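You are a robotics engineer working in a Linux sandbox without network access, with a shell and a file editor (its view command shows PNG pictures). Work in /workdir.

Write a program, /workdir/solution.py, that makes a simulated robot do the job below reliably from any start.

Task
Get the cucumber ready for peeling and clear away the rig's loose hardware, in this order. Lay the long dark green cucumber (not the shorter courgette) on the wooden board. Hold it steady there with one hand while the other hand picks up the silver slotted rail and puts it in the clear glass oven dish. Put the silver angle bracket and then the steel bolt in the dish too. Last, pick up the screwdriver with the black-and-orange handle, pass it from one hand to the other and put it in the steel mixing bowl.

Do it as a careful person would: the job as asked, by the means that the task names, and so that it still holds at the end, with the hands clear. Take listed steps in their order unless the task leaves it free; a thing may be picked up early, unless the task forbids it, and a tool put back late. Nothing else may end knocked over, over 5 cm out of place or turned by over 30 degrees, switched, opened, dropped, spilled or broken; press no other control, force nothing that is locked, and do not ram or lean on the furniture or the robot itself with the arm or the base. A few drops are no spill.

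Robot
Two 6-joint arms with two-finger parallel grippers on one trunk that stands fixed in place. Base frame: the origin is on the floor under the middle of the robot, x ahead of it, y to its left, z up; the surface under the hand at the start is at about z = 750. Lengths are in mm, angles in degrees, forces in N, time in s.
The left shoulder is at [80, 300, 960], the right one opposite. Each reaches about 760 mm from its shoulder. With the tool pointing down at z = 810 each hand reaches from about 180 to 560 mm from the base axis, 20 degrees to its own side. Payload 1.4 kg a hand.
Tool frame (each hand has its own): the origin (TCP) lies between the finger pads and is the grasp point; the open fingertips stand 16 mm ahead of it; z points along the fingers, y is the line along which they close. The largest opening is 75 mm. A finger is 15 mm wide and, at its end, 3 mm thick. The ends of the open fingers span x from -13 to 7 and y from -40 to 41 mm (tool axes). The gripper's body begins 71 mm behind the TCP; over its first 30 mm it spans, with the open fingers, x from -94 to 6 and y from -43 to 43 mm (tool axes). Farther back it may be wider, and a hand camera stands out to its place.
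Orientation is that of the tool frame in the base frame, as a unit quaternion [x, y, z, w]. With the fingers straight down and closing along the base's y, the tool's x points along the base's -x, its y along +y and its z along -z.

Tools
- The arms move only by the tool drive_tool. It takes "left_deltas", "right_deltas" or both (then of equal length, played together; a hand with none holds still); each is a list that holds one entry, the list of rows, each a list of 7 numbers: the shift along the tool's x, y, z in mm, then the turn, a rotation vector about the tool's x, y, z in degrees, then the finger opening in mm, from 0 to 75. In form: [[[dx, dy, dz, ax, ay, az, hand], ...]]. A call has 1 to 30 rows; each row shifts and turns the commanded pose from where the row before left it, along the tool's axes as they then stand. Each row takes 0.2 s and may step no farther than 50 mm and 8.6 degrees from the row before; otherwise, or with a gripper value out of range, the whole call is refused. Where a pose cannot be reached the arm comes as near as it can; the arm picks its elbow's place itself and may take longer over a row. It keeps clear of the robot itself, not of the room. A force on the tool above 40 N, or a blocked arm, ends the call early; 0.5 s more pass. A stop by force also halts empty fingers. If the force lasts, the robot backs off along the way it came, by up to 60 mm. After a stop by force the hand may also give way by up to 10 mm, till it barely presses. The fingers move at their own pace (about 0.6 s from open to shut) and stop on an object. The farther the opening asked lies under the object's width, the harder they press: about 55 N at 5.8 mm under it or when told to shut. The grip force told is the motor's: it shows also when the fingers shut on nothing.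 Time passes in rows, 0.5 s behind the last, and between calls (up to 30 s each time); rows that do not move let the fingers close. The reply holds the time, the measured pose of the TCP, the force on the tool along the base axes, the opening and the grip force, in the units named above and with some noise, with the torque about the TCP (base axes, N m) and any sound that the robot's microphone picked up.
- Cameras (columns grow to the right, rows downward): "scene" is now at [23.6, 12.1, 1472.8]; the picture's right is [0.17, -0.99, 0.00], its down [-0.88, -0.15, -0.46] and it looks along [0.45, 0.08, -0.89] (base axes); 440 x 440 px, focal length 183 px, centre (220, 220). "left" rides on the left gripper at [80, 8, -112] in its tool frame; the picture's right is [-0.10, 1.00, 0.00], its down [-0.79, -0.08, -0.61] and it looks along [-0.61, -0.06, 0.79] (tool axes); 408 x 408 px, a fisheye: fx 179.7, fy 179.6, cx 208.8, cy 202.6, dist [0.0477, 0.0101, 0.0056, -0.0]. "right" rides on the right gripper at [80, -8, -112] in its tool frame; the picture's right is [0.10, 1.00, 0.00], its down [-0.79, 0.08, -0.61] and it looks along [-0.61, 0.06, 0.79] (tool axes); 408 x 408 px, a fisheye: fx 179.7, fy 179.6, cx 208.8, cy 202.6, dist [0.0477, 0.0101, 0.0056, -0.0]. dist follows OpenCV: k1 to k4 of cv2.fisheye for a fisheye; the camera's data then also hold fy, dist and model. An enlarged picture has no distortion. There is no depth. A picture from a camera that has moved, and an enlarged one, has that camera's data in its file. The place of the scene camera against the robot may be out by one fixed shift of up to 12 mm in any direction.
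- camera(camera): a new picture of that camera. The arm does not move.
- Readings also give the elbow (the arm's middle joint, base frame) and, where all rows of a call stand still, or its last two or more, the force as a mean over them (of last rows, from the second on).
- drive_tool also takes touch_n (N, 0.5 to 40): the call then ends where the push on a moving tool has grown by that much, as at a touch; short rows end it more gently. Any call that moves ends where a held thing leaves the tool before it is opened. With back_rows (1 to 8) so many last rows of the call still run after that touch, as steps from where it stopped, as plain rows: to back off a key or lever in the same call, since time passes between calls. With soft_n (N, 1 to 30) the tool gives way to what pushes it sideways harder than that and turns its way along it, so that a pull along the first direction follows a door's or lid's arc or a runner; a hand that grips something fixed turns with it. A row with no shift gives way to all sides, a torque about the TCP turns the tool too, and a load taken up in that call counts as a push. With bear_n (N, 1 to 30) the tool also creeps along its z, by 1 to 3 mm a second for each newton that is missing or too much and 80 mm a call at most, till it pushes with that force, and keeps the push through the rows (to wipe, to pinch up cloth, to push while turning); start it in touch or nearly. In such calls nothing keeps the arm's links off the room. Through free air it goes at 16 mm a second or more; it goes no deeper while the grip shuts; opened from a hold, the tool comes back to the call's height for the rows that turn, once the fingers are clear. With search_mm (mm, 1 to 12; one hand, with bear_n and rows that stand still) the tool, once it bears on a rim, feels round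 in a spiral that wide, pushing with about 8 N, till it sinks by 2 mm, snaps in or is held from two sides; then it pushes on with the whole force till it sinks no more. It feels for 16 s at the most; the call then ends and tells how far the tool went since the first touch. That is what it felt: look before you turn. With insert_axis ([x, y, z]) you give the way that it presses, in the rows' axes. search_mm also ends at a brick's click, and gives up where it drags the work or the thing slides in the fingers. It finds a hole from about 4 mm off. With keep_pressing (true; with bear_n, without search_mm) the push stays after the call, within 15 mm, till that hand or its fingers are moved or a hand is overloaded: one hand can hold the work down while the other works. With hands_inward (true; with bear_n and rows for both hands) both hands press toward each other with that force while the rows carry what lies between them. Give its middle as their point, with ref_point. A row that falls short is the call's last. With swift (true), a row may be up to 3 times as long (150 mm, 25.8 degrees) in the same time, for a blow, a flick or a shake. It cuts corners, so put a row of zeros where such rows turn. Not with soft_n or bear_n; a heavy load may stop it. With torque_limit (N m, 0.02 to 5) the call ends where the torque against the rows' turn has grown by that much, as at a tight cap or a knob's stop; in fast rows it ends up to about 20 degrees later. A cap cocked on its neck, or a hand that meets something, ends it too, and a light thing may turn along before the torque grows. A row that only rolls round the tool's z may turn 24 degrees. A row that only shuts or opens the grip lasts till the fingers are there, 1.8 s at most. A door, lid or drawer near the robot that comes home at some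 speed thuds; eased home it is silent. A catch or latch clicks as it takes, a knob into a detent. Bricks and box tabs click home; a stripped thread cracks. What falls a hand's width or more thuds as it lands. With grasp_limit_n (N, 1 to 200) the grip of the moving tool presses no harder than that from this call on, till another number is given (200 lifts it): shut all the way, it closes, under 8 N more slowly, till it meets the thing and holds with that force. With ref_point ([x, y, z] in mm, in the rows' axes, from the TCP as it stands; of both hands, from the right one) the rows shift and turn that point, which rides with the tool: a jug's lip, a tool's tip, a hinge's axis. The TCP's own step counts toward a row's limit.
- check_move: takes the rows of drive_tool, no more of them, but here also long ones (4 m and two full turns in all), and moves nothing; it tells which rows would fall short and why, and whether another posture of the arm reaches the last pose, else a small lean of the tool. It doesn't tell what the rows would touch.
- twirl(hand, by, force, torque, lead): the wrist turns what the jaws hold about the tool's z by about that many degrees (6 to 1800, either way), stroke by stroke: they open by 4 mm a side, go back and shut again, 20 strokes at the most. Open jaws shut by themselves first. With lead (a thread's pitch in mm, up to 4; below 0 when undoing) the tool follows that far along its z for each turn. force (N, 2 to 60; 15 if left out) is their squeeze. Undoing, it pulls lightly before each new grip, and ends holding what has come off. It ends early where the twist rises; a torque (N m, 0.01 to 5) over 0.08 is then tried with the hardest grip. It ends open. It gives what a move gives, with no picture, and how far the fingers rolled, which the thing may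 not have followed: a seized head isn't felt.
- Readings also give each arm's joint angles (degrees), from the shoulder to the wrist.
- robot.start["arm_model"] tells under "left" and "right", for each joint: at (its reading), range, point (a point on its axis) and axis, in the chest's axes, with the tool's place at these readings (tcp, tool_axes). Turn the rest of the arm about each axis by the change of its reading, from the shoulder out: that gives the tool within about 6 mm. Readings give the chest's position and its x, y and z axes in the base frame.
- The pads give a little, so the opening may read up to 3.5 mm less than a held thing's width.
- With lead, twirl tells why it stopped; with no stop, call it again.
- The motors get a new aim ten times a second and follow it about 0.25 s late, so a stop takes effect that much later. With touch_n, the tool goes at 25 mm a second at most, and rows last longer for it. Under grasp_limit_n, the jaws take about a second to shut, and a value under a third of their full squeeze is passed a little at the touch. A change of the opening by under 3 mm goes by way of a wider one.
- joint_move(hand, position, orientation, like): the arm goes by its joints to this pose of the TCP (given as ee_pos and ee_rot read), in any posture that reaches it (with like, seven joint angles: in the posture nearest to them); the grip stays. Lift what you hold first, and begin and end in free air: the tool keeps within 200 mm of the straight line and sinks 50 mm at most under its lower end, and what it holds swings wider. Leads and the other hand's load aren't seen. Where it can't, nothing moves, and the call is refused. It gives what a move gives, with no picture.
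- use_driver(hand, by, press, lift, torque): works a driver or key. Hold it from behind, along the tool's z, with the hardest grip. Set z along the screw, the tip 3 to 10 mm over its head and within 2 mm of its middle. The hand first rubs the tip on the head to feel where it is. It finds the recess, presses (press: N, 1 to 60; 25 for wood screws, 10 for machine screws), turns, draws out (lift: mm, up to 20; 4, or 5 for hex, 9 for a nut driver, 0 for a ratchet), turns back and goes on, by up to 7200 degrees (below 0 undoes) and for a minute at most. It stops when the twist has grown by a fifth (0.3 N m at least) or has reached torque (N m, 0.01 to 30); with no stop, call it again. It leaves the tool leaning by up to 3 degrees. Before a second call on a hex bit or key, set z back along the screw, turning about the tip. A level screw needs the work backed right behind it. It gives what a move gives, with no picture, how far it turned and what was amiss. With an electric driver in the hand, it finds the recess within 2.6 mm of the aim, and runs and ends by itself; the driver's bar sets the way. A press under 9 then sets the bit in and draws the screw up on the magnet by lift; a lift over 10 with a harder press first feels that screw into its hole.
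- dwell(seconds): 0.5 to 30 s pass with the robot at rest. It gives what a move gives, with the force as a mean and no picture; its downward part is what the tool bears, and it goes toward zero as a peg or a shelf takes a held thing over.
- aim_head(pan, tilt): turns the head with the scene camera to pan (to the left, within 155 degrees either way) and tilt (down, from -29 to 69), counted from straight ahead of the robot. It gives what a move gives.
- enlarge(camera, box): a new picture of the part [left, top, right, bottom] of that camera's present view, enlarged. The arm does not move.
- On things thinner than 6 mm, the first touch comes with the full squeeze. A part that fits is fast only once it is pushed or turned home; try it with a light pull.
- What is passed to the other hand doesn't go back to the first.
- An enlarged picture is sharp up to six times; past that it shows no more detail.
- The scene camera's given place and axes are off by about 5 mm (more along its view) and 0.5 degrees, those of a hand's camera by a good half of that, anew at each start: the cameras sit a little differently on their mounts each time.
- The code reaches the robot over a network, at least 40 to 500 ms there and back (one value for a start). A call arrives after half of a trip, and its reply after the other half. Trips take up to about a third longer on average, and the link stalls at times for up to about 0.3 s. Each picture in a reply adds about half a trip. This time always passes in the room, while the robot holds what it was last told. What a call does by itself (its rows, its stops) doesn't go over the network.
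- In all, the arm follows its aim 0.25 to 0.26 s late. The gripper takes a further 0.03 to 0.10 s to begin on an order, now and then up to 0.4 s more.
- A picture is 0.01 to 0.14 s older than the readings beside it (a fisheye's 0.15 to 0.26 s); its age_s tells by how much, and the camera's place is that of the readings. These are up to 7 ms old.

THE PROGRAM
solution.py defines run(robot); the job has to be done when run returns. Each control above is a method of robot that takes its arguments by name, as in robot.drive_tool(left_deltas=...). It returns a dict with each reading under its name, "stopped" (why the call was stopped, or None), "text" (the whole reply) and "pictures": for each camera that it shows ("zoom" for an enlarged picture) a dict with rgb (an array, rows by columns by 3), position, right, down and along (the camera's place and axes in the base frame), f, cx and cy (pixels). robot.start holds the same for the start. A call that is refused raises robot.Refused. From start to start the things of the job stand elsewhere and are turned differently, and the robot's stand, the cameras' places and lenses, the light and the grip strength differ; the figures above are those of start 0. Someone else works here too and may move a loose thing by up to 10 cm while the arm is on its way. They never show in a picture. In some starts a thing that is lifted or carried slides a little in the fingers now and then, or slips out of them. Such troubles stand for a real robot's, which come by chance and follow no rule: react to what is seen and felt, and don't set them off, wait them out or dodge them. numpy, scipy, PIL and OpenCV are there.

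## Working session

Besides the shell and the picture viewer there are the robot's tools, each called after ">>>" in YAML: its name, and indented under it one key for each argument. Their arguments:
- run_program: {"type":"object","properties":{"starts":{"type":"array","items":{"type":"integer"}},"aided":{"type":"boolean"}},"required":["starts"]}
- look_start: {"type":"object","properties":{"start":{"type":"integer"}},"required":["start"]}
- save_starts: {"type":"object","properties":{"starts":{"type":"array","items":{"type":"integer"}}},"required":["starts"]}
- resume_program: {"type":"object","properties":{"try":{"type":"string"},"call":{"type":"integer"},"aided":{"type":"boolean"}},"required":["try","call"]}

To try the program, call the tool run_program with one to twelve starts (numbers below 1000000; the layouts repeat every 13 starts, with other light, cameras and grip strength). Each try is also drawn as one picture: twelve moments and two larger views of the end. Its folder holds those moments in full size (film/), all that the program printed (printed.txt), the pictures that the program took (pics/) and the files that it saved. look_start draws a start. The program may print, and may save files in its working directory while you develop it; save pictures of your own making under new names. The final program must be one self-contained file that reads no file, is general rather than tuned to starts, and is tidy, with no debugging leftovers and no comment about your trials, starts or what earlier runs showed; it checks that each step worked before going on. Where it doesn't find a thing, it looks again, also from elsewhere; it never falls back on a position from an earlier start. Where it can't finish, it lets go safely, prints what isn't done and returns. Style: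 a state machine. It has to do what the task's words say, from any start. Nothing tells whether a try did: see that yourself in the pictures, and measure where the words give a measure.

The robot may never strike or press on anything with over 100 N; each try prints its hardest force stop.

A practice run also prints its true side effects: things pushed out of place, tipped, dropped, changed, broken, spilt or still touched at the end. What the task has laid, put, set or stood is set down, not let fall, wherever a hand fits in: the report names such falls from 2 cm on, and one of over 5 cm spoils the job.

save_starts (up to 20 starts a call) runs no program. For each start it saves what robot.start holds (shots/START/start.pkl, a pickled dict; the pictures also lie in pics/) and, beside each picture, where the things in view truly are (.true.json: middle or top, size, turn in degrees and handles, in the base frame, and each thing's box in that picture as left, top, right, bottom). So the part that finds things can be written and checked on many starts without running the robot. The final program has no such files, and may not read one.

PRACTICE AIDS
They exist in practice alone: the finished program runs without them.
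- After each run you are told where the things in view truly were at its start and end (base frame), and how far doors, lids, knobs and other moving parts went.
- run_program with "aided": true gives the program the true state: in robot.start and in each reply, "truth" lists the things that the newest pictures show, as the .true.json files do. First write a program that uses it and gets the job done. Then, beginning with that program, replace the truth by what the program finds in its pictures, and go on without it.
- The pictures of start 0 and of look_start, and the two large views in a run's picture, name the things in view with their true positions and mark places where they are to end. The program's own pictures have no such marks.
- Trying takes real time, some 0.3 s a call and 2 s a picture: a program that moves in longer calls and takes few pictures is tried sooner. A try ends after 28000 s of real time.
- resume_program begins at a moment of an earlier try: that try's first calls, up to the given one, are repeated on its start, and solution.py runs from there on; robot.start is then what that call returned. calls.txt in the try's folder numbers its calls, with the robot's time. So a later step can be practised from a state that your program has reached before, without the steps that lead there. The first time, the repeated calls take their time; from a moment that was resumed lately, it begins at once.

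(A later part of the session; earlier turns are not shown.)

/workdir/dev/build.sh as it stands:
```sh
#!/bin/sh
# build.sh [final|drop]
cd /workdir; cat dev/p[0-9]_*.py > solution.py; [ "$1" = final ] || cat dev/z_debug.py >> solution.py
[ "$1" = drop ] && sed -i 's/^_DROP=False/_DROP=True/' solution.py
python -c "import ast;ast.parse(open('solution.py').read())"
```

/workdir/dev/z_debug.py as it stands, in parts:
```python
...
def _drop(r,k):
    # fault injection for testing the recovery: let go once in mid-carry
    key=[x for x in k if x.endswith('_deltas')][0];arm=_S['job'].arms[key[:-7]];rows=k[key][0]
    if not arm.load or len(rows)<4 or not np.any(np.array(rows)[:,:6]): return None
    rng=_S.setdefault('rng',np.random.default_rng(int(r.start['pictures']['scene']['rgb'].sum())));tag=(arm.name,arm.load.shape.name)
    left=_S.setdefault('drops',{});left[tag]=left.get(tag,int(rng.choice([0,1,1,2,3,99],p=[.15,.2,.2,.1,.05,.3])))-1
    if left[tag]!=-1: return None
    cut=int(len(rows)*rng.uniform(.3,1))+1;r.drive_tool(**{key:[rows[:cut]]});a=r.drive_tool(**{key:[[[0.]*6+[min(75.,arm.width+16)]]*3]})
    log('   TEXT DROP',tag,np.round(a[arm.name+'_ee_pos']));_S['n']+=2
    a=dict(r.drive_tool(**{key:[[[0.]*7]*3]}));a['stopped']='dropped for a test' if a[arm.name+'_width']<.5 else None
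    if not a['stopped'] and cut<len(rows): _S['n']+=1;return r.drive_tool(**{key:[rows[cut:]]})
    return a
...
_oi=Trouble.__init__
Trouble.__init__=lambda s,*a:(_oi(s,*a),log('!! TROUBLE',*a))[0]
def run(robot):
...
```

>>> run_program:
  starts: [21,22,23,24,25,26]
  aided: true

```text
start 21: the program ran to its end; ended at 532 s after 318 calls; force stops 0; side effects: rail was dropped, not set down; bracket was dropped, not set down; screwdriver was dropped, not set down; slotted rail was let fall 12 cm into its place; angle bracket was let fall 6 cm into its place; cross screwdriver was let fall 10 cm into its place; picture: runs/013_start21/film.png
truly, at the start (base frame, mm): cucumber middle [263.0, 300.0, 774.0], turned -62.0 degrees; board top [344.0, -35.0, 772.0], turned -179.0 degrees; slotted rail middle [431.0, -272.0, 760.0], turned 90.0 degrees; oven dish middle [642.0, -325.0, 780.0], turned -84.0 degrees; angle bracket middle [416.0, -328.0, 770.0], turned 87.0 degrees; bolt middle [309.0, -200.0, 759.0], turned -154.0 degrees; cross screwdriver middle [339.0, -393.0, 765.0], turned 7.0 degrees; steel mixing bowl middle [660.0, 150.0, 800.0], turned 90.0 degrees; bottle gourd middle [332.0, -552.0, 794.0], turned 151.0 degrees; wooden board middle [344.0, -35.0, 761.0], turned -179.0 degrees; sizing gauge middle [300.0, 580.0, 868.0], turned 90.0 degrees; produce tray middle [690.0, 385.0, 759.0], turned -179.0 degrees; gauge plunger middle [300.0, 580.0, 1057.0], slid to -0.0 (shut 0.0, open 123.0); courgette middle [700.0, 345.0, 776.0], turned 178.0 degrees; aubergine middle [690.0, 425.0, 794.0], turned -177.0 degrees
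truly, at the end (base frame, mm): cucumber middle [341.0, -32.0, 796.0], turned 1.0 degrees; board top [344.0, -35.0, 772.0], turned -179.0 degrees; slotted rail middle [603.0, -334.0, 766.0], turned 166.0 degrees; oven dish middle [642.0, -325.0, 780.0], turned -84.0 degrees; angle bracket middle [666.0, -344.0, 776.0], turned 158.0 degrees; cross screwdriver middle [685.0, 219.0, 827.0], turned 81.0 degrees; steel mixing bowl middle [660.0, 150.0, 800.0], turned 90.0 degrees; bottle gourd middle [332.0, -552.0, 794.0], turned 151.0 degrees; gauge plunger middle [300.0, 580.0, 1057.0], slid to -0.0 (shut 0.0, open 123.0); sizing gauge middle [300.0, 580.0, 868.0], turned 90.0 degrees; wooden board middle [344.0, -35.0, 761.0], turned -179.0 degrees; produce tray middle [690.0, 385.0, 759.0], turned -179.0 degrees; courgette middle [700.0, 345.0, 776.0], turned 178.0 degrees; aubergine middle [690.0, 425.0, 794.0], turned -177.0 degrees
truly, parts that move: gauge plunger slides from 0 (shut) to 123 (open) mm: -0 at the start, -0 to -0 on the way, -0 at the end
Setback: the cucumber slipped out of the left hand.
Setback: the rail slipped out of the right hand.
Setback: the right hand cannot get at the rail.
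Setback: the bracket slipped out of the right hand.
Setback: the screwdriver slipped out of the left hand.
The job is done.

start 22: the program ran to its end; ended at 413 s after 360 calls; force stops 0; side effects: angle bracket was let fall 4 cm into its place; picture: runs/013_start22/film.png
truly, at the start (base frame, mm): cucumber middle [370.0, 312.0, 774.0], turned 130.0 degrees; board top [470.0, 20.0, 772.0], turned 180.0 degrees; slotted rail middle [481.0, -222.0, 760.0], turned 90.0 degrees; oven dish middle [680.0, -250.0, 780.0], turned 90.0 degrees; angle bracket middle [480.0, -253.0, 770.0], turned 90.0 degrees; bolt middle [455.0, -171.0, 759.0], turned 154.0 degrees; cross screwdriver middle [416.0, -335.0, 765.0], turned -171.0 degrees; steel mixing bowl middle [710.0, 200.0, 800.0], turned 90.0 degrees; bottle gourd middle [382.0, -502.0, 794.0], turned 151.0 degrees; wooden board middle [470.0, 20.0, 761.0], turned 180.0 degrees; sizing gauge middle [350.0, 630.0, 868.0], turned 90.0 degrees; gauge plunger middle [350.0, 630.0, 1057.0], slid to -0.0 (shut 0.0, open 123.0); produce tray middle [740.0, 435.0, 759.0], turned -179.0 degrees; courgette middle [750.0, 395.0, 776.0], turned 178.0 degrees; aubergine middle [740.0, 475.0, 794.0], turned -177.0 degrees
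truly, at the end (base frame, mm): cucumber middle [476.0, 16.0, 796.0], turned 180.0 degrees; board top [470.0, 20.0, 772.0], turned 180.0 degrees; slotted rail middle [712.0, -237.0, 766.0], turned 172.0 degrees; oven dish middle [680.0, -250.0, 780.0], turned 90.0 degrees; angle bracket middle [650.0, -192.0, 776.0], turned 83.0 degrees; bolt middle [455.0, -171.0, 759.0], turned 154.0 degrees; cross screwdriver middle [416.0, -335.0, 765.0], turned -171.0 degrees; steel mixing bowl middle [710.0, 200.0, 800.0], turned 90.0 degrees; bottle gourd middle [382.0, -502.0, 794.0], turned 151.0 degrees; gauge plunger middle [350.0, 630.0, 1057.0], slid to -0.0 (shut 0.0, open 123.0); sizing gauge middle [350.0, 630.0, 868.0], turned 90.0 degrees; wooden board middle [470.0, 20.0, 761.0], turned 180.0 degrees
truly, parts that move: gauge plunger slides from 0 (shut) to 123 (open) mm: -0 at the start, -0 to -0 on the way, -0 at the end
Setback: the cucumber slipped out of the left hand.
Setback: the rail slipped out of the right hand.
Setback: the bracket slipped out of the right hand.
Setback: the right hand cannot get at the bracket.
Setback: the right hand cannot get at the bracket.
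Setback: the right hand cannot get at the bracket.
Setback: the right hand cannot get at the bracket.
Setback: the right hand cannot get at the bracket.
Setback: the right hand cannot get at the bracket.
Setback: the right hand cannot get at the bracket.
Setback: the right hand cannot get at the bracket.
Not done: put the bracket in the dish.
Not done: put the bolt in the dish.
Not done: pass the screwdriver from hand to hand and put it in the bowl.

start 23: the program ran to its end; ended at 638 s after 498 calls; force stops 0; side effects: screwdriver on the floor; rail was dropped, not set down; slotted rail was let fall 11 cm into its place; picture: runs/013_start23/film.png
truly, at the start (base frame, mm): cucumber middle [331.0, 386.0, 774.0], turned 126.0 degrees; board top [361.0, 86.0, 772.0], turned 4.0 degrees; slotted rail middle [431.0, -172.0, 760.0], turned 90.0 degrees; oven dish middle [658.0, -120.0, 780.0], turned 97.0 degrees; angle bracket middle [430.0, -203.0, 770.0], turned 90.0 degrees; bolt middle [461.0, -103.0, 759.0], turned 158.0 degrees; cross screwdriver middle [433.0, -269.0, 765.0], turned 8.0 degrees; steel mixing bowl middle [660.0, 250.0, 800.0], turned 90.0 degrees; bottle gourd middle [332.0, -452.0, 794.0], turned 151.0 degrees; wooden board middle [361.0, 86.0, 761.0], turned 4.0 degrees; courgette middle [700.0, 445.0, 776.0], turned 178.0 degrees; produce tray middle [690.0, 485.0, 759.0], turned -179.0 degrees; aubergine middle [690.0, 525.0, 794.0], turned -177.0 degrees; sizing gauge middle [300.0, 680.0, 868.0], turned 90.0 degrees; gauge plunger middle [300.0, 680.0, 1057.0], slid to -0.0 (shut 0.0, open 123.0)
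truly, at the end (base frame, mm): cucumber middle [362.0, 85.0, 796.0], turned -177.0 degrees; board top [361.0, 86.0, 772.0], turned 4.0 degrees; slotted rail middle [635.0, -134.0, 766.0], turned 165.0 degrees; oven dish middle [658.0, -120.0, 780.0], turned 97.0 degrees; angle bracket middle [703.0, -152.0, 776.0], turned -173.0 degrees; steel mixing bowl middle [660.0, 250.0, 800.0], turned 90.0 degrees; bottle gourd middle [332.0, -452.0, 794.0], turned 151.0 degrees; wooden board middle [361.0, 86.0, 761.0], turned 4.0 degrees; gauge plunger middle [300.0, 680.0, 1057.0], slid to -0.0 (shut 0.0, open 123.0); sizing gauge middle [300.0, 680.0, 868.0], turned 90.0 degrees
truly, parts that move: gauge plunger slides from 0 (shut) to 123 (open) mm: -0 at the start, -0 to -0 on the way, -0 at the end
Setback: the cucumber slipped out of the left hand.
Setback: the rail slipped out of the right hand.
Setback: the right hand cannot get at the rail.
Setback: the screwdriver slipped out of the right hand.
Setback: the screwdriver slipped out of the left hand.
Setback: cannot see the screwdriver.
Setback: cannot see the screwdriver.
Not done: pass the screwdriver from hand to hand and put it in the bowl.

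start 24: the program ran to its end; ended at 487 s after 371 calls; force stops 0; side effects: rail was dropped, not set down; bracket was dropped, not set down; slotted rail was let fall 8 cm into its place; angle bracket was let fall 9 cm into its place; picture: runs/013_start24/film.png
truly, at the start (base frame, mm): cucumber middle [346.0, 302.0, 774.0], turned 97.0 degrees; board top [420.0, -30.0, 772.0], turned 180.0 degrees; slotted rail middle [431.0, -272.0, 760.0], turned 90.0 degrees; oven dish middle [630.0, -300.0, 780.0], turned 90.0 degrees; angle bracket middle [430.0, -303.0, 770.0], turned 90.0 degrees; bolt middle [381.0, -190.0, 759.0], turned -23.0 degrees; cross screwdriver middle [423.0, -368.0, 765.0], turned -179.0 degrees; steel mixing bowl middle [660.0, 150.0, 800.0], turned 90.0 degrees; bottle gourd middle [332.0, -552.0, 794.0], turned 151.0 degrees; wooden board middle [420.0, -30.0, 761.0], turned 180.0 degrees; sizing gauge middle [300.0, 580.0, 868.0], turned 90.0 degrees; produce tray middle [690.0, 385.0, 759.0], turned -179.0 degrees; courgette middle [700.0, 345.0, 776.0], turned 178.0 degrees; gauge plunger middle [300.0, 580.0, 1057.0], slid to -0.0 (shut 0.0, open 123.0); aubergine middle [690.0, 425.0, 794.0], turned -177.0 degrees
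truly, at the end (base frame, mm): cucumber middle [415.0, -30.0, 796.0], turned 0.0 degrees; board top [420.0, -30.0, 772.0], turned -180.0 degrees; slotted rail middle [649.0, -292.0, 766.0], turned 157.0 degrees; oven dish middle [630.0, -300.0, 780.0], turned 90.0 degrees; angle bracket middle [418.0, -306.0, 753.0], turned 141.0 degrees; bolt middle [381.0, -190.0, 759.0], turned -23.0 degrees; cross screwdriver middle [423.0, -368.0, 765.0], turned 178.0 degrees; steel mixing bowl middle [660.0, 150.0, 800.0], turned 90.0 degrees; bottle gourd middle [332.0, -552.0, 794.0], turned 151.0 degrees; gauge plunger middle [300.0, 580.0, 1057.0], slid to -0.0 (shut 0.0, open 123.0); sizing gauge middle [300.0, 580.0, 868.0], turned 90.0 degrees; wooden board middle [420.0, -30.0, 761.0], turned -180.0 degrees; produce tray middle [690.0, 385.0, 759.0], turned -179.0 degrees
truly, parts that move: gauge plunger slides from 0 (shut) to 123 (open) mm: -0 at the start, -0 to -0 on the way, -0 at the end
Setback: the cucumber slipped out of the left hand.
Setback: the rail slipped out of the right hand.
Setback: the right hand cannot get at the rail.
Setback: the bracket slipped out of the right hand.
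Setback: the fingers do not get around the bracket.
Setback: the bracket is not where it was.
Setback: the bracket is not where it was.
Setback: the bracket is not where it was.
Setback: the bracket is not where it was.
Setback: the bracket is not where it was.
Setback: the bracket is not where it was.
Setback: the bracket is not where it was.
Not done: put the bracket in the dish.
Not done: put the bolt in the dish.
Not done: pass the screwdriver from hand to hand and put it in the bowl.

start 25: the program ran to its end; ended at 586 s after 363 calls; force stops 0; side effects: bolt was dropped, not set down; screwdriver was dropped, not set down; angle bracket was let fall 4 cm into its place; bolt was let fall 7 cm into its place; cross screwdriver was let fall 6 cm into its place; picture: runs/013_start25/film.png
truly, at the start (base frame, mm): cucumber middle [401.0, 317.0, 774.0], turned -102.0 degrees; board top [420.0, 20.0, 772.0], turned 180.0 degrees; slotted rail middle [431.0, -222.0, 760.0], turned 90.0 degrees; oven dish middle [630.0, -250.0, 780.0], turned 90.0 degrees; angle bracket middle [430.0, -253.0, 770.0], turned 90.0 degrees; bolt middle [297.0, -162.0, 759.0], turned 70.0 degrees; cross screwdriver middle [400.0, -330.0, 765.0], turned -180.0 degrees; steel mixing bowl middle [660.0, 200.0, 800.0], turned 90.0 degrees; bottle gourd middle [332.0, -502.0, 794.0], turned 151.0 degrees; wooden board middle [420.0, 20.0, 761.0], turned 180.0 degrees; produce tray middle [690.0, 435.0, 759.0], turned -179.0 degrees; courgette middle [700.0, 395.0, 776.0], turned 178.0 degrees; sizing gauge middle [300.0, 630.0, 868.0], turned 90.0 degrees; aubergine middle [690.0, 475.0, 794.0], turned -177.0 degrees
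truly, at the end (base frame, mm): cucumber middle [422.0, 19.0, 796.0], turned 180.0 degrees; board top [420.0, 20.0, 772.0], turned 180.0 degrees; slotted rail middle [631.0, -246.0, 766.0], turned 172.0 degrees; oven dish middle [630.0, -250.0, 780.0], turned 90.0 degrees; angle bracket middle [582.0, -231.0, 776.0], turned 0.0 degrees; bolt middle [663.0, -247.0, 763.0], turned 101.0 degrees; cross screwdriver middle [667.0, 180.0, 826.0], turned 116.0 degrees; steel mixing bowl middle [661.0, 201.0, 800.0], turned 90.0 degrees; bottle gourd middle [332.0, -502.0, 794.0], turned 151.0 degrees; gauge plunger middle [300.0, 630.0, 1057.0], slid to -0.0 (shut 0.0, open 123.0); sizing gauge middle [300.0, 630.0, 868.0], turned 90.0 degrees; wooden board middle [420.0, 20.0, 761.0], turned 180.0 degrees
truly, parts that move: gauge plunger slides from 0 (shut) to 123 (open) mm: -0 at the start, -0 to -0 on the way, -0 at the end; gauge power key slides from 0 (shut) to 2 (open) mm: -0 at the start, -0 to -0 on the way, -0 at the end
Setback: the cucumber slipped out of the left hand.
Setback: the rail slipped out of the right hand.
Setback: the bracket slipped out of the right hand.
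Setback: the right hand cannot get at the bracket.
Setback: the bolt slipped out of the right hand.
Setback: the right hand cannot get at the bolt.
Setback: the screwdriver slipped out of the left hand.
The job is done.

start 26: the program ran to its end; ended at 505 s after 353 calls; force stops 0; side effects: screwdriver was dropped, not set down; cross screwdriver was let fall 10 cm into its place; picture: runs/013_start26/film.png
truly, at the start (base frame, mm): cucumber middle [330.0, 365.0, 774.0], turned 39.0 degrees; board top [470.0, 20.0, 772.0], turned 180.0 degrees; slotted rail middle [481.0, -222.0, 760.0], turned 90.0 degrees; oven dish middle [680.0, -266.0, 780.0], turned 96.0 degrees; angle bracket middle [480.0, -253.0, 770.0], turned 90.0 degrees; bolt middle [341.0, -147.0, 759.0], turned -145.0 degrees; cross screwdriver middle [450.0, -330.0, 765.0], turned -180.0 degrees; steel mixing bowl middle [710.0, 200.0, 800.0], turned 90.0 degrees; bottle gourd middle [382.0, -502.0, 794.0], turned 151.0 degrees; wooden board middle [470.0, 20.0, 761.0], turned 180.0 degrees; sizing gauge middle [350.0, 630.0, 868.0], turned 90.0 degrees; gauge plunger middle [350.0, 630.0, 1057.0], slid to -0.0 (shut 0.0, open 123.0); produce tray middle [740.0, 435.0, 759.0], turned -179.0 degrees; courgette middle [750.0, 395.0, 776.0], turned 178.0 degrees; aubergine middle [740.0, 475.0, 794.0], turned -177.0 degrees
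truly, at the end (base frame, mm): cucumber middle [461.0, 17.0, 797.0], turned 0.0 degrees; board top [470.0, 20.0, 772.0], turned -180.0 degrees; slotted rail middle [712.0, -273.0, 766.0], turned 24.0 degrees; oven dish middle [680.0, -266.0, 780.0], turned 96.0 degrees; angle bracket middle [657.0, -303.0, 776.0], turned 95.0 degrees; bolt middle [666.0, -214.0, 765.0], turned 100.0 degrees; cross screwdriver middle [752.0, 153.0, 824.0], turned -83.0 degrees; steel mixing bowl middle [717.0, 201.0, 800.0], turned 88.0 degrees; bottle gourd middle [382.0, -502.0, 794.0], turned 151.0 degrees; gauge plunger middle [350.0, 630.0, 1057.0], slid to -0.0 (shut 0.0, open 123.0); sizing gauge middle [350.0, 630.0, 868.0], turned 90.0 degrees; wooden board middle [470.0, 20.0, 761.0], turned -180.0 degrees
truly, parts that move: gauge plunger slides from 0 (shut) to 123 (open) mm: -0 at the start, -0 to -0 on the way, -0 at the end
Setback: the cucumber slipped out of the left hand.
Setback: the bolt slipped out of the right hand.
Setback: the screwdriver slipped out of the left hand.
The job is done.
```

```bash
cd /workdir && dev/build.sh && for d in runs/013*; do echo -n "${d#runs/013_} "; grep "DROP\|TROUBLE\|STOP\|Traceback\|Error" $d/log.txt | grep -v "dropped for a test\|slipped out" | sed 's/ [0-9]*s cpu[0-9]*\]/]/; s/  */ /g; s/TEXT DROP//; s/!! TROUBLE//; s/\. / /g' | tr -d "'" | cut -c1-70 | tr '\n' '|' | cut -c1-700; echo; done
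```

```text
start21 [37]  (left, cucumber) [341 -18 884.]|[124]  (right, rail) [ 608 -287 902.]|[137]  the right hand cannot get at the rail|[165]  (right, bracket) [ 659 -364 870.]|[304]  (left, screwdriver) [686 210 950.]|

start22 [45]  (left, cucumber) [480 22 814.]|[52] STOP stopped in row 5 (left hand): the held thing left the tool; |[133]  (right, rail) [ 418 -226 844.]|[209]  (right, bracket) [ 659 -188 831.]|[233]  the right hand cannot get at the bracket|[251]  the right hand cannot get at the bracket|[269]  the right hand cannot get at the bracket|[287]  the right hand cannot get at the bracket|[305]  the right hand cannot get at the bracket|[323]  the right hand cannot get at the bracket|[341]  the right hand cannot get at the bracket|[359]  the right hand cannot get at the bracket|

start23 [37]  (left, cucumber) [366 98 850.]|[123]  (right, rail) [634 -95 899.]|[137]  the right hand cannot get at the rail|[235]  (right, screwdriver) [ 357 -278 823.]|[290]  (left, screwdriver) [611 87 915.]|[385]  no clear way for the right arm|[396]  cannot see the screwdriver|[486]  no clear way for the right arm|[497]  cannot see the screwdriver|

start24 [36]  (left, cucumber) [348 301 896.]|[123]  (right, rail) [ 618 -342 857.]|[136]  the right hand cannot get at the rail|[167]  (right, bracket) [ 552 -260 870.]|[271]  the fingers do not get around the bracket|[298]  the bracket is not where it was|[310]  the bracket is not where it was|[322]  the bracket is not where it was|[334]  the bracket is not where it was|[346]  the bracket is not where it was|[358]  the bracket is not where it was|[370]  the bracket is not where it was|

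start25 [37]  (left, cucumber) [443 94 889.]|[134]  (right, rail) [ 619 -292 835.]|[233]  (right, bracket) [ 601 -234 839.]|[267]  the right hand cannot get at the bracket|[291]  (right, bolt) [ 645 -250 868.]|[305]  the right hand cannot get at the bolt|[349]  (left, screwdriver) [643 168 900.]|

start26 [37]  (left, cucumber) [469 163 906.]|[215]  (right, bolt) [ 342 -145 811.]|[339]  (left, screwdriver) [713 182 935.]|
```

```bash
cd /workdir; ls; ls dev; wc -l dev/p*.py
```

```text
dev
pics
runs
shots
solution.py
start0
view
A.py
L
P.py
R.py
S.py
a1.py
a10.py
a2.py
a3.py
a4.py
a5.py
a6.py
a7.py
a8.py
a9.py
b1.py
base.py
base2.py
build.sh
c1.py
c2.py
c3.py
c4.py
c5.py
c6.py
c7.py
c8.py
d1.py
d2.py
d3.py
d4.py
ed.py
fake.py
geo.py
grid.py
kin.py
lib.py
mont.py
p1_geometry.py
p2_shapes.py
p3_vision.py
p4_robot.py
p5_planning.py
p6_job.py
x1.py
x2.py
x3.py
x4.py
z_debug.py
  353 dev/p1_geometry.py
  201 dev/p2_shapes.py
  279 dev/p3_vision.py
  239 dev/p4_robot.py
  207 dev/p5_planning.py
  551 dev/p6_job.py
 1830 total
```

```bash
cd /workdir; cat dev/p6_job.py
```

```text
# ---------------------------------------------------------------- what is known of the table

class Room:
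    """Where the things were last seen."""

    MIDDLE = np.array([540.0, 0.0, TABLE])

    def __init__(self):
        self.things = {}

    def obstacles(self, but=None):
        return [thing for shape, thing in self.things.items() if shape is not but] + [TRUNK]

    def lies_at(self, shape, host):
        return shape in self.things and self.host_at(self.things[shape].pose.p) is host

    def host_at(self, place):
        """The board, dish or bowl at a place, if any."""
        for shape, (_, half) in FLOORS.items():
            if shape in self.things and (abs(self.things[shape].pose.to_local([*place[:2], TABLE])[:2]) < half).all():
                return shape
        return None

    def ground(self, place):
        host = self.host_at(place)
        return TABLE + (FLOORS[host][0] if host else 0)

    def site(self, host):
        return self.things[host].pose.raised(FLOORS[host][0])

    def notice(self, shape, charts, centre, radius, least_shift=0.0, forget=True, sight=0.3):
        """Look for a shape in the maps and note where it is. Returns whether it was seen.

        A thing that has not shifted by least_shift keeps its pose; one that has gone is forgotten."""
        known = self.things.get(shape)
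        matchers = [Matcher(chart, shape, self.obstacles(shape)) for chart in charts]
        pose = locate(matchers, self.ground if shape in GRIPS else lambda place: TABLE,
                      centre, radius, known and known.pose, sight)
        if pose is None:
            if forget and known and judge(matchers, known.pose)[0] > 0.6:
                del self.things[shape]
            return False
        if known and shape.period < 360 and pose.R[:, 0] @ known.pose.R[:, 0] < 0:
            pose = pose @ upright(0, 0, 0, 180)
        if known and gap_between(known.pose, pose, shape.reach * bool(shape.period)) < least_shift:
            return True
        if known and shape in FLOORS:
            for other in self.things.values():
                if other.shape in GRIPS and self.host_at(other.pose.p) is shape:
                    other.pose = pose @ known.pose.inverse() @ other.pose
        self.things[shape] = Thing(shape, pose)
        return True


def gap_between(first, second, arm=100.0):
    """How far two poses are apart in mm, counting a turn as the way it makes at the end of an arm."""
    step = first.step_to(second)
    return np.linalg.norm(step[:3]) + arm * np.linalg.norm(step[3:])


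# ---------------------------------------------------------------- the job

class State(enum.Enum):
    SURVEY = enum.auto()        # look the table over and calibrate the cameras and arms
    FIND = enum.auto()          # make sure of where the thing and its place are
    HOLD = enum.auto()          # steady the cucumber on the board
    PICK = enum.auto()
    HAND_OVER = enum.auto()     # from the right hand to the left
    PLACE = enum.auto()
    CHECK = enum.auto()         # see that the thing lies where it belongs
    REVIEW = enum.auto()        # see that the cucumber still lies on the board
    RECOVER = enum.auto()       # get clear after a step that failed
    FINISH = enum.auto()        # let go, clear the hands and report
    DONE = enum.auto()


Errand = collections.namedtuple("Errand", "shape host hand text")
ERRANDS = [
    Errand(CUCUMBER, BOARD, "left", "lay the cucumber on the board"),
    Errand(RAIL, DISH, "right", "put the rail in the dish while holding the cucumber"),
    Errand(BRACKET, DISH, "right", "put the bracket in the dish"),
    Errand(BOLT, DISH, "right", "put the bolt in the dish"),
    Errand(SCREWDRIVER, BOWL, "right", "pass the screwdriver from hand to hand and put it in the bowl"),
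]
# Poses in which the arms leave the scene camera a clear view, and others from which their own see well.
PARKED = {"left": pointing([300, 320, 960]), "right": pointing([230, -450, 950])}
LOOKOUTS = {
    "left": [pointing([420, 300, 940], 0, 10), pointing([380, 90, 940], -30, 10, -30),
             pointing([540, 200, 960], -10, 30, -10), pointing([260, 330, 940], 0, -10)],
    "right": [pointing([340, -260, 920]), pointing([560, -250, 930], 0, 25), pointing([400, -70, 940], 30, 10, 30),
              pointing([420, -430, 950], -20, 10, -20)],
}
HOVER = 70.0            # height over a grasp from which the hand has a last look
SETBACKS = 8            # how often one errand may go wrong


class Job:
    """The state machine. Each state's method does its step, checks it, and returns the next state."""

    def __init__(self, robot):
        self.head, self.room = Head(robot), Room()
        self.arms = {name: Arm(robot, name) for name in ("left", "right")}
        self.left, self.right = self.arms.values()
        self.steadying = False      # whether the left hand is holding the cucumber down
        self.looked_at = None       # the shape that a hand has just seen from above
        self.fell_in_dish = False   # whether the thing in hand was lost over the dish
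        self.relapses = 0           # how often the cucumber was found off the board again
        self.begin(ERRANDS)

    def begin(self, errands):
        """Take up the first of the errands that are left. Returns the state to go on with."""
        self.errands = errands
        if not errands:
            return State.REVIEW
        self.errand, self.setbacks, self.fell_in_dish = errands[0], 0, False
        self.arm = self.arms[self.errand.hand]
        return State.FIND

    def lay_cucumber_again(self):
        self.relapses += 1
        state = self.begin(ERRANDS[:1] + self.errands)
        return state if self.relapses <= 2 else State.FINISH

    def tick_off(self):
        if self.errand.shape is RAIL:
            self.let_go_of_cucumber()
        return self.begin(self.errands[1:])

    def run(self):
        state = State.SURVEY
        while state is not State.DONE:
            try:
                state = getattr(self, state.name.lower())()
            except Trouble as trouble:
                print(f"Setback: {trouble}.")
                self.setbacks += 1
                state = State.RECOVER if self.setbacks <= SETBACKS else State.FINISH

    # ---- looking

    def other(self, arm):
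        return self.right if arm is self.left else self.left

    def robot_parts(self, *arms):
        return [TRUNK] + [part for arm in arms for part in arm.body() + ([arm.held()] if arm.load else [])]

    def scene_map(self, centre=None, half=(420, 680)):
        """A map from the scene camera, around a place or of the whole table."""
        views = self.head.overview() if centre is None else [self.head.zoom(centre, half)]
        return Map(views, Room.MIDDLE if centre is None else centre, np.add(half, 0 if centre is None else 80),
                   1.0, self.robot_parts(self.left, self.right))

    def hand_map(self, arm, centre=None, half=380):
        """A map from a hand's camera: a close one around a place, or a wide one of what lies below."""
        if not arm.mount_known and arm.opening == OPEN:
            arm.find_fingertips()
        views = [arm.look(self.head.phase)]
        if centre is not None:
            views.append(arm.zoom(centre))
        return Map(views, arm.pose.p if centre is None else centre, half, 1.0, self.robot_parts(self.other(arm)))

    def scan(self, charts, only_missing=False):
        """Note every thing that shows in the maps, other than those in a hand or put away."""
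        skipped = [errand.shape for errand in ERRANDS[1:] if errand not in self.errands] + [CUCUMBER] * self.steadying
        skipped += [arm.load.shape for arm in self.arms.values() if arm.load]
        for shape in SEARCH:
            if shape not in skipped and not (only_missing and shape in self.room.things):
                # The hardware is of use only within reach of the hand that is to take it.
                arm = self.arm if shape is self.errand.shape else self.right
                small = shape in GRIPS and shape is not CUCUMBER
                self.room.notice(shape, charts, *((arm.model.points[1], 720) if small else (Room.MIDDLE, 800)))

    def lookouts(self, arm):
        """Poses from which a hand's camera sees the table, and behind the near wall of the dish."""
        poses = LOOKOUTS[arm.name]
        if arm is self.right and DISH in self.room.things:
            poses = poses + [pointing(self.room.site(DISH).p + [-50, 70 * side, 140], 60 * side, 25) for side in (1, -1)]
        return poses

    def search(self, shapes):
        """Look all over the table, then from elsewhere, until these shapes are known."""
        arms = (self.arm, self.other(self.arm))
        for arm in arms:
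            self.withdraw(arm)
        self.scan([self.scene_map()])
        for arm in (arm for arm in arms if not arm.load and not self.is_steadying(arm)):
            for lookout in self.lookouts(arm):
                if all(shape in self.room.things for shape in shapes):
                    break
                with contextlib.suppress(Trouble):
                    arm.open()
                    self.travel(arm, lookout)
                    self.scan([self.hand_map(arm), self.scene_map()], only_missing=True)
            if arm is not self.arm:
                self.travel(arm, PARKED[arm.name])
        return all(shape in self.room.things for shape in shapes)

    def inspect(self, arm, shape):
        """Look at a thing, and at what lies close by, with a hand's camera. Returns whether it was seen."""
        centre = self.room.things[shape].pose.p
        charts = [self.hand_map(arm, centre, shape.reach + 160)]
        seen = self.room.notice(shape, charts, centre, 135)
        for other, thing in list(self.room.things.items()):
            if other in GRIPS and other is not shape and thing.distance(centre[None], 200)[0] < shape.reach + 30:
                self.room.notice(other, charts, thing.pose.p, 12, forget=False)
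        return seen

    def lies_where_put(self, arm, shape):
        """Whether a thing that has just been let go shows there, to the hand or else to the head."""
        place = self.room.things[shape].pose.p
        if self.room.notice(shape, [self.hand_map(arm, place, shape.reach + 130)], place, 70, forget=False, sight=0.15):
            return True
        self.withdraw(arm)
        return self.room.notice(shape, [self.scene_map(place, 190)], place, 70, forget=False, sight=0.15)

    def still_there(self, arm, thing):
        """Whether what a hand's camera sees of a thing's place agrees with its lying there."""
        chart = self.hand_map(arm, thing.pose.p, thing.shape.reach + 90)
        matcher = Matcher(chart, thing.shape, self.room.obstacles(thing.shape), shaded=True)
        in_sight, match = judge([matcher], thing.pose)
        return in_sight < 0.2 or match > 0.7 * SEARCH[thing.shape].match

    def find_slide(self, arm):
        """Correct the pose of what a hand holds by how far it has slid and swung between the fingers."""
        tool, load = arm.pose, arm.load
        chart = Map([self.head.zoom(tool.p)], tool.p, 300, 1.0, self.left.body() + self.right.body())
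        matchers = [Matcher(chart, load.shape)]

        def slid(values):
            return Pose([values[0], 0, values[1]], turn([0, 1, 0], values[2])) @ load.pose

        def fit(values):
            return matchers[0].score(tool @ slid(values)) - 0.3 * values @ values

        starts = [np.array([x, 0.0, swing]) for x in (0, -15, 15) for swing in (0, -12, 12)]
        _, values = max((climb(fit, start, np.diag([4.0, 4.0, 4.0])) for start in starts), key=lambda end: end[0])
        if judge(matchers, tool @ slid(values))[1] > SEARCH[load.shape].match:
            load.pose = slid(values)

    def screwdriver_in_bowl(self):
        """Whether the orange of its handle shows within the bowl's rim."""
        self.withdraw(self.left)
        if BOWL not in self.room.things:
            return False
        bowl = self.room.things[BOWL].pose
        chart = self.scene_map(bowl.p, 190)
        inside = np.zeros(chart.seen.shape, np.uint8)
        cv2.fillConvexPoly(inside, chart.pixels(bowl.to_world(BOWL.blocks[0].face)).astype(np.int32), 1)
        return bool(chart.blobs("orange", chart.seen & (inside > 0), 90, 4000))

    # ---- moving

    def surroundings(self, arm, but=None):
        return self.room.obstacles(but) + self.robot_parts(self.other(arm))[1:]

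    def travel(self, arm, goal):
        if gap_between(arm.pose, goal) > 8:
            for leg in route(arm, goal, self.surroundings(arm)):
                arm.move(leg)

    def seize(self, arm, shape, choose):
        """Close the fingers on a thing, following it if it is moved. choose picks one of the grasps."""
        grip, tried = GRIPS[shape], None
        for _ in range(6):
            thing = self.room.things[shape]
            options = grasps(arm, thing, self.surroundings(arm, shape))
            # A grasp that the hand is already over is worth a little more.
            options = [(cost - 4 * (gap_between(arm.pose, (thing.pose @ tool).raised(HOVER)) < 35), tool, opening)
                       for cost, tool, opening in options]
            if not options:
                raise Trouble(f"the {arm.name} hand cannot get at the {shape.name}")
            tool, opening = choose(sorted(options, key=lambda option: option[0]))
            goal = thing.pose @ tool
            if gap_between(arm.pose, goal.raised(HOVER)) < 35 and self.looked_at == shape:
                arm.open(opening)
                # The close look is in doubt once it has missed a thing that had stayed where it was.
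                stayed = tried is not None and np.linalg.norm(tried.p - thing.pose.p) < 6
                if self.descend(arm, thing, goal) and (stayed or self.still_there(arm, thing)):
                    break
                tried = thing.pose
                arm.glide(arm.pose.raised(goal.p[2] + HOVER - arm.pose.p[2]))
            self.travel(arm, goal.raised(HOVER))
            arm.open()
            if not self.inspect(arm, shape):
                raise Trouble(f"the {shape.name} is not where it was")
            self.looked_at = shape
        else:
            raise Trouble(f"the fingers do not get around the {shape.name}")
        self.looked_at = None
        if not arm.shut(grip):
            raise Trouble(f"the fingers closed to {arm.width:.0f} mm, not on the {shape.name}")
        miss = goal.to_local(arm.pose.p) * [1, 0, 1]
        return Thing(shape, (tool @ Pose(miss)).inverse())

    def descend(self, arm, thing, goal):
        """Bring the open fingers down around a thing. Returns whether they have got deep enough."""
        above = goal.raised(thing.shape.high[2] - GRIPS[thing.shape].tips + 8)
        arm.settle(goal.raised(HOVER), 4, 1)
        if arm.feel_way(above) > 4:
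            return False
        arm.settle(above)
        left = arm.feel_way(goal)
        if left > 9:
            return False
        # What stops the fingertips so close to the goal is the table: they only need to ease off it.
        arm.settle(goal.raised(left + 2) if left else goal, tries=2)
        return True

    def set_down(self, arm, goal, lay):
        """From above the goal, lower what the hand holds, let go and draw the hand up again."""
        shape = arm.load.shape
        arm.settle(goal.raised(lay.rise), 3, 2)
        left = arm.feel_way(goal.raised(12))
        if left > 10:
            arm.glide(arm.pose.raised(30))
            raise Trouble(f"something is in the way of the {shape.name}")
        if not left:
            arm.settle(goal.raised(12), 2.5, 3)
            arm.glide(goal.raised(-lay.press), 5)
        pose = arm.held().pose
        arm.open(arm.width + LET_GO)
        self.room.things[shape] = Thing(shape, upright(*pose.p[:2], self.room.ground(pose.p), bearing(pose.R[:, 0])))
        arm.glide(arm.pose.raised(15), 6)
        arm.glide(arm.pose.raised(lay.rise - 15))
        arm.open()

    def put_aside(self, arm):
        """Set down what a hand holds on a free part of the table, or else on whatever lies below it."""
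        with contextlib.suppress(Trouble):
            site = upright(380, 250 * arm.side, TABLE, 0)
            _, goal = placement(arm, arm.load.shape, arm.load.pose.inverse(), ANYWHERE, site,
                                Relief(site.p, self.surroundings(arm)))
            if goal is not None:
                self.travel(arm, goal.raised(ANYWHERE.rise))
                self.set_down(arm, goal, ANYWHERE)
        with contextlib.suppress(Trouble):
            if arm.load:
                arm.feel_way(arm.pose.raised(TABLE - arm.held().skin()[:, 2].min()))
        if arm.load:
            arm.open(arm.width + LET_GO)

    def is_steadying(self, arm):
        return arm is self.left and self.steadying

    def withdraw(self, arm):
        """Take a hand out of the way, with its load, unless it is holding the cucumber down."""
        if not self.is_steadying(arm):
            if arm.opening == 0 and not arm.load:
                arm.open(arm.width + LET_GO)
            self.travel(arm, PARKED[arm.name])

    def let_go_of_cucumber(self):
        if self.steadying:
            self.steadying = False
            self.left.open()
            self.left.glide(self.left.pose.raised(HOVER))
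            self.travel(self.left, PARKED["left"])

    # ---- the states

    def survey(self):
        for arm in self.arms.values():
            arm.find_fingertips()
            for stop in (PARKED[arm.name].shifted([60, -70 * arm.side, 0]), PARKED[arm.name]):
                arm.move(np.linspace(arm.joints, arm.model.solve(stop)[0], 12)[1:])
                arm.find_fingertips()
        charts = [self.scene_map(), self.hand_map(self.left)]
        self.scan(charts[:1])
        self.scan(charts[1:], only_missing=True)
        self.room.things.pop(CUCUMBER, None)
        self.room.notice(CUCUMBER, charts, Room.MIDDLE, 800)
        return State.FIND

    def find(self):
        shape, host = self.errand.shape, self.errand.host
        if shape is SCREWDRIVER and self.arm is self.left and self.screwdriver_in_bowl():
            return self.tick_off()
        wanted = [shape, host] + [CUCUMBER] * (shape is RAIL)
        if not all(thing in self.room.things for thing in wanted) and not self.search(wanted):
            if self.fell_in_dish and host in self.room.things:
                print(f"The {shape.name} fell over the dish and shows nowhere else; the glass may hide it.")
                return self.tick_off()
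            self.setbacks += SETBACKS // 2
            raise Trouble("cannot see the " + " or the ".join(s.name for s in wanted if s not in self.room.things))
        # What has fallen into its place is taken up and set down properly, if the hand can get at it.
        if self.setbacks > 1 and self.room.lies_at(shape, host):
            return self.tick_off()
        return State.HOLD if shape is RAIL and not self.steadying else State.PICK

    def hold(self):
        self.seize(self.left, CUCUMBER, lambda options: options[0][1:])
        self.steadying = True
        if not self.room.lies_at(CUCUMBER, BOARD):
            self.let_go_of_cucumber()
            return self.lay_cucumber_again()
        self.left.glide(self.left.pose.raised(-5), 5)
        return State.PICK

    def takeover_costs(self):
        """What it costs the left hand to bring the screwdriver to the bowl, for each way to take it over."""
        site = self.room.site(BOWL)
        relief = Relief(site.p, self.room.obstacles(SCREWDRIVER))
        return [placement(self.left, SCREWDRIVER, SHAFT @ tool, LAYS[SCREWDRIVER], site, relief)[0]
                + 20 * (tool.p[0] > 0) for tool in TAKEOVERS]

    def pick(self):
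        arm, (shape, host, _, _) = self.arm, self.errand
        site = self.room.site(host)
        relief = Relief(site.p, self.surroundings(arm, shape))
        takeovers = self.takeover_costs() if self.onward() is State.HAND_OVER else None
        known = {}

        def cost_after(tool, limit):
            key = tool.p.round().tobytes() + tool.R.round(2).tobytes()
            if key not in known and takeovers:
                known[key] = meeting(arm, tool, self.left, takeovers, self.room.obstacles(shape))[0]
            elif key not in known:
                known[key] = placement(arm, shape, tool, LAYS[shape], site, relief, limit)[0]
            return known[key]

        def choose(options):
            """The grasp that costs least together with what comes after it."""
            best = (np.inf, None, None)
            if takeovers:
                options = [option for option in options if option[1].p[0] < -50]    # the collar must stay free
            for cost, tool, opening in options[:14]:
                best = min(best, (cost + cost_after(tool, best[0] - cost + 5), tool, opening),
                           key=lambda option: option[0])
            if best[1] is None:
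                raise Trouble(f"the {arm.name} hand cannot bring the {shape.name} to the {host.name}")
            return best[1:]

        if not arm.calibrated:
            self.travel(arm, LOOKOUTS[arm.name][0])
            self.scan([self.hand_map(arm)], only_missing=True)
        arm.load, self.fell_in_dish = self.seize(arm, shape, choose), False
        del self.room.things[shape]
        return self.onward()

    def onward(self):
        return State.HAND_OVER if self.errand.shape is SCREWDRIVER and self.arm is self.right else State.PLACE

    def hand_over(self):
        giver, taker, grip = self.right, self.left, GRIPS[SCREWDRIVER]
        taker.open(60)
        self.travel(taker, PARKED["left"])
        _, pose, take, tool = meeting(giver, giver.load.pose.inverse(), taker, self.takeover_costs(),
                                      self.room.obstacles())
        if pose is None:
            raise Trouble("no place where both hands can meet")
        self.travel(giver, pose)
        giver.look(self.head.phase)
        self.find_slide(giver)
        self.travel(taker, (giver.held().pose @ take).backed(70))
        taker.look(self.head.phase)
        giver.shut(grip)
        giver.check_load()
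        self.find_slide(giver)
        goal = giver.held().pose @ take
        taker.settle(goal.backed(45), 2.5, 3)
        if taker.feel_way(goal) < 6:
            taker.settle(goal, 2.5, 2)
            taker.shut(grip)
        if not grip.least < taker.width < grip.most:
            taker.open(60)
            taker.glide(taker.pose.backed(70))
            raise Trouble("the left hand did not get hold of the screwdriver")
        giver.open(giver.width + 26)
        taker.load, self.arm = Thing(SCREWDRIVER, tool.inverse()), taker
        giver.glide(giver.pose.backed(70))
        taker.shut(grip)
        taker.check_load()
        self.travel(giver, PARKED["right"])
        return State.PLACE

    def place(self):
        arm, (shape, host, _, _) = self.arm, self.errand
        lay = LAYS[shape]
        if host is DISH:        # after a setback, leave room for a thing that has slid in the fingers
            lay = lay._replace(gap=lay.gap + 4 * min(self.setbacks, 3))
        for _ in range(4):
            if host not in self.room.things and not self.search([host]):
                raise Trouble(f"cannot see the {host.name}")
            site = self.room.site(host)
            _, goal = placement(arm, shape, arm.load.pose.inverse(), lay, site, Relief(site.p, self.surroundings(arm)))
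            if goal is None:
                raise Trouble(f"the {arm.name} hand cannot bring the {shape.name} to the {host.name}")
            self.travel(arm, goal.raised(lay.rise))
            arm.look(self.head.phase)
            self.room.notice(host, [self.scene_map(site.p, 270)], site.p, 130, least_shift=12)
            if host in self.room.things and gap_between(site, self.room.site(host)) < 1:
                self.set_down(arm, goal, lay)
                return State.CHECK
            self.search([host])     # it seems to have been moved, but the arm hides much of it
        raise Trouble(f"the {host.name} does not stay in its place")

    def check(self):
        arm, (shape, host, _, _) = self.arm, self.errand
        if shape is SCREWDRIVER:
            if not self.screwdriver_in_bowl():
                raise Trouble("the screwdriver does not show in the bowl")
            return self.tick_off()
        if not self.lies_where_put(arm, shape):
            as_put = self.room.things.pop(shape)
            if not self.search([shape]) and host is DISH:
                print(f"The {shape.name} was let go in the dish and shows nowhere else; the glass may hide it.")
                self.room.things[shape] = as_put
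        if not self.room.lies_at(shape, host):
            raise Trouble(f"the {shape.name} is not where it should lie")
        return self.tick_off()

    def review(self):
        self.room.things.pop(CUCUMBER, None)
        self.search([CUCUMBER, BOARD])
        return State.FINISH if self.room.lies_at(CUCUMBER, BOARD) else self.lay_cucumber_again()

    def recover(self):
        arm, self.looked_at = self.arm, None
        if not arm.load and arm.opening == 0 and not self.is_steadying(arm):
            # The fingers are shut on nothing: what they have lost may lie right below them.
            self.fell_in_dish |= self.errand.host is DISH is self.room.host_at(arm.pose.p)
            arm.open(arm.width + LET_GO)
            if arm.pose.p[2] < TABLE + 110:
                arm.glide(arm.pose.raised(TABLE + 120 - arm.pose.p[2]))
        for each in (self.other(arm), arm):
            self.withdraw(each)
        if arm.load:
            return self.onward()
        self.room.things.pop(self.errand.shape, None)
        return State.FIND

    def finish(self):
        for arm in self.arms.values():
            if arm.load:
                self.put_aside(arm)
        with contextlib.suppress(Trouble):
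            self.let_go_of_cucumber()
        for arm in self.arms.values():
            with contextlib.suppress(Trouble):
                self.withdraw(arm)
        for errand in self.errands:
            print(f"Not done: {errand.text}.")
        if not self.errands:
            print("The job is done.")
        return State.DONE


def run(robot):
    Job(robot).run()
```

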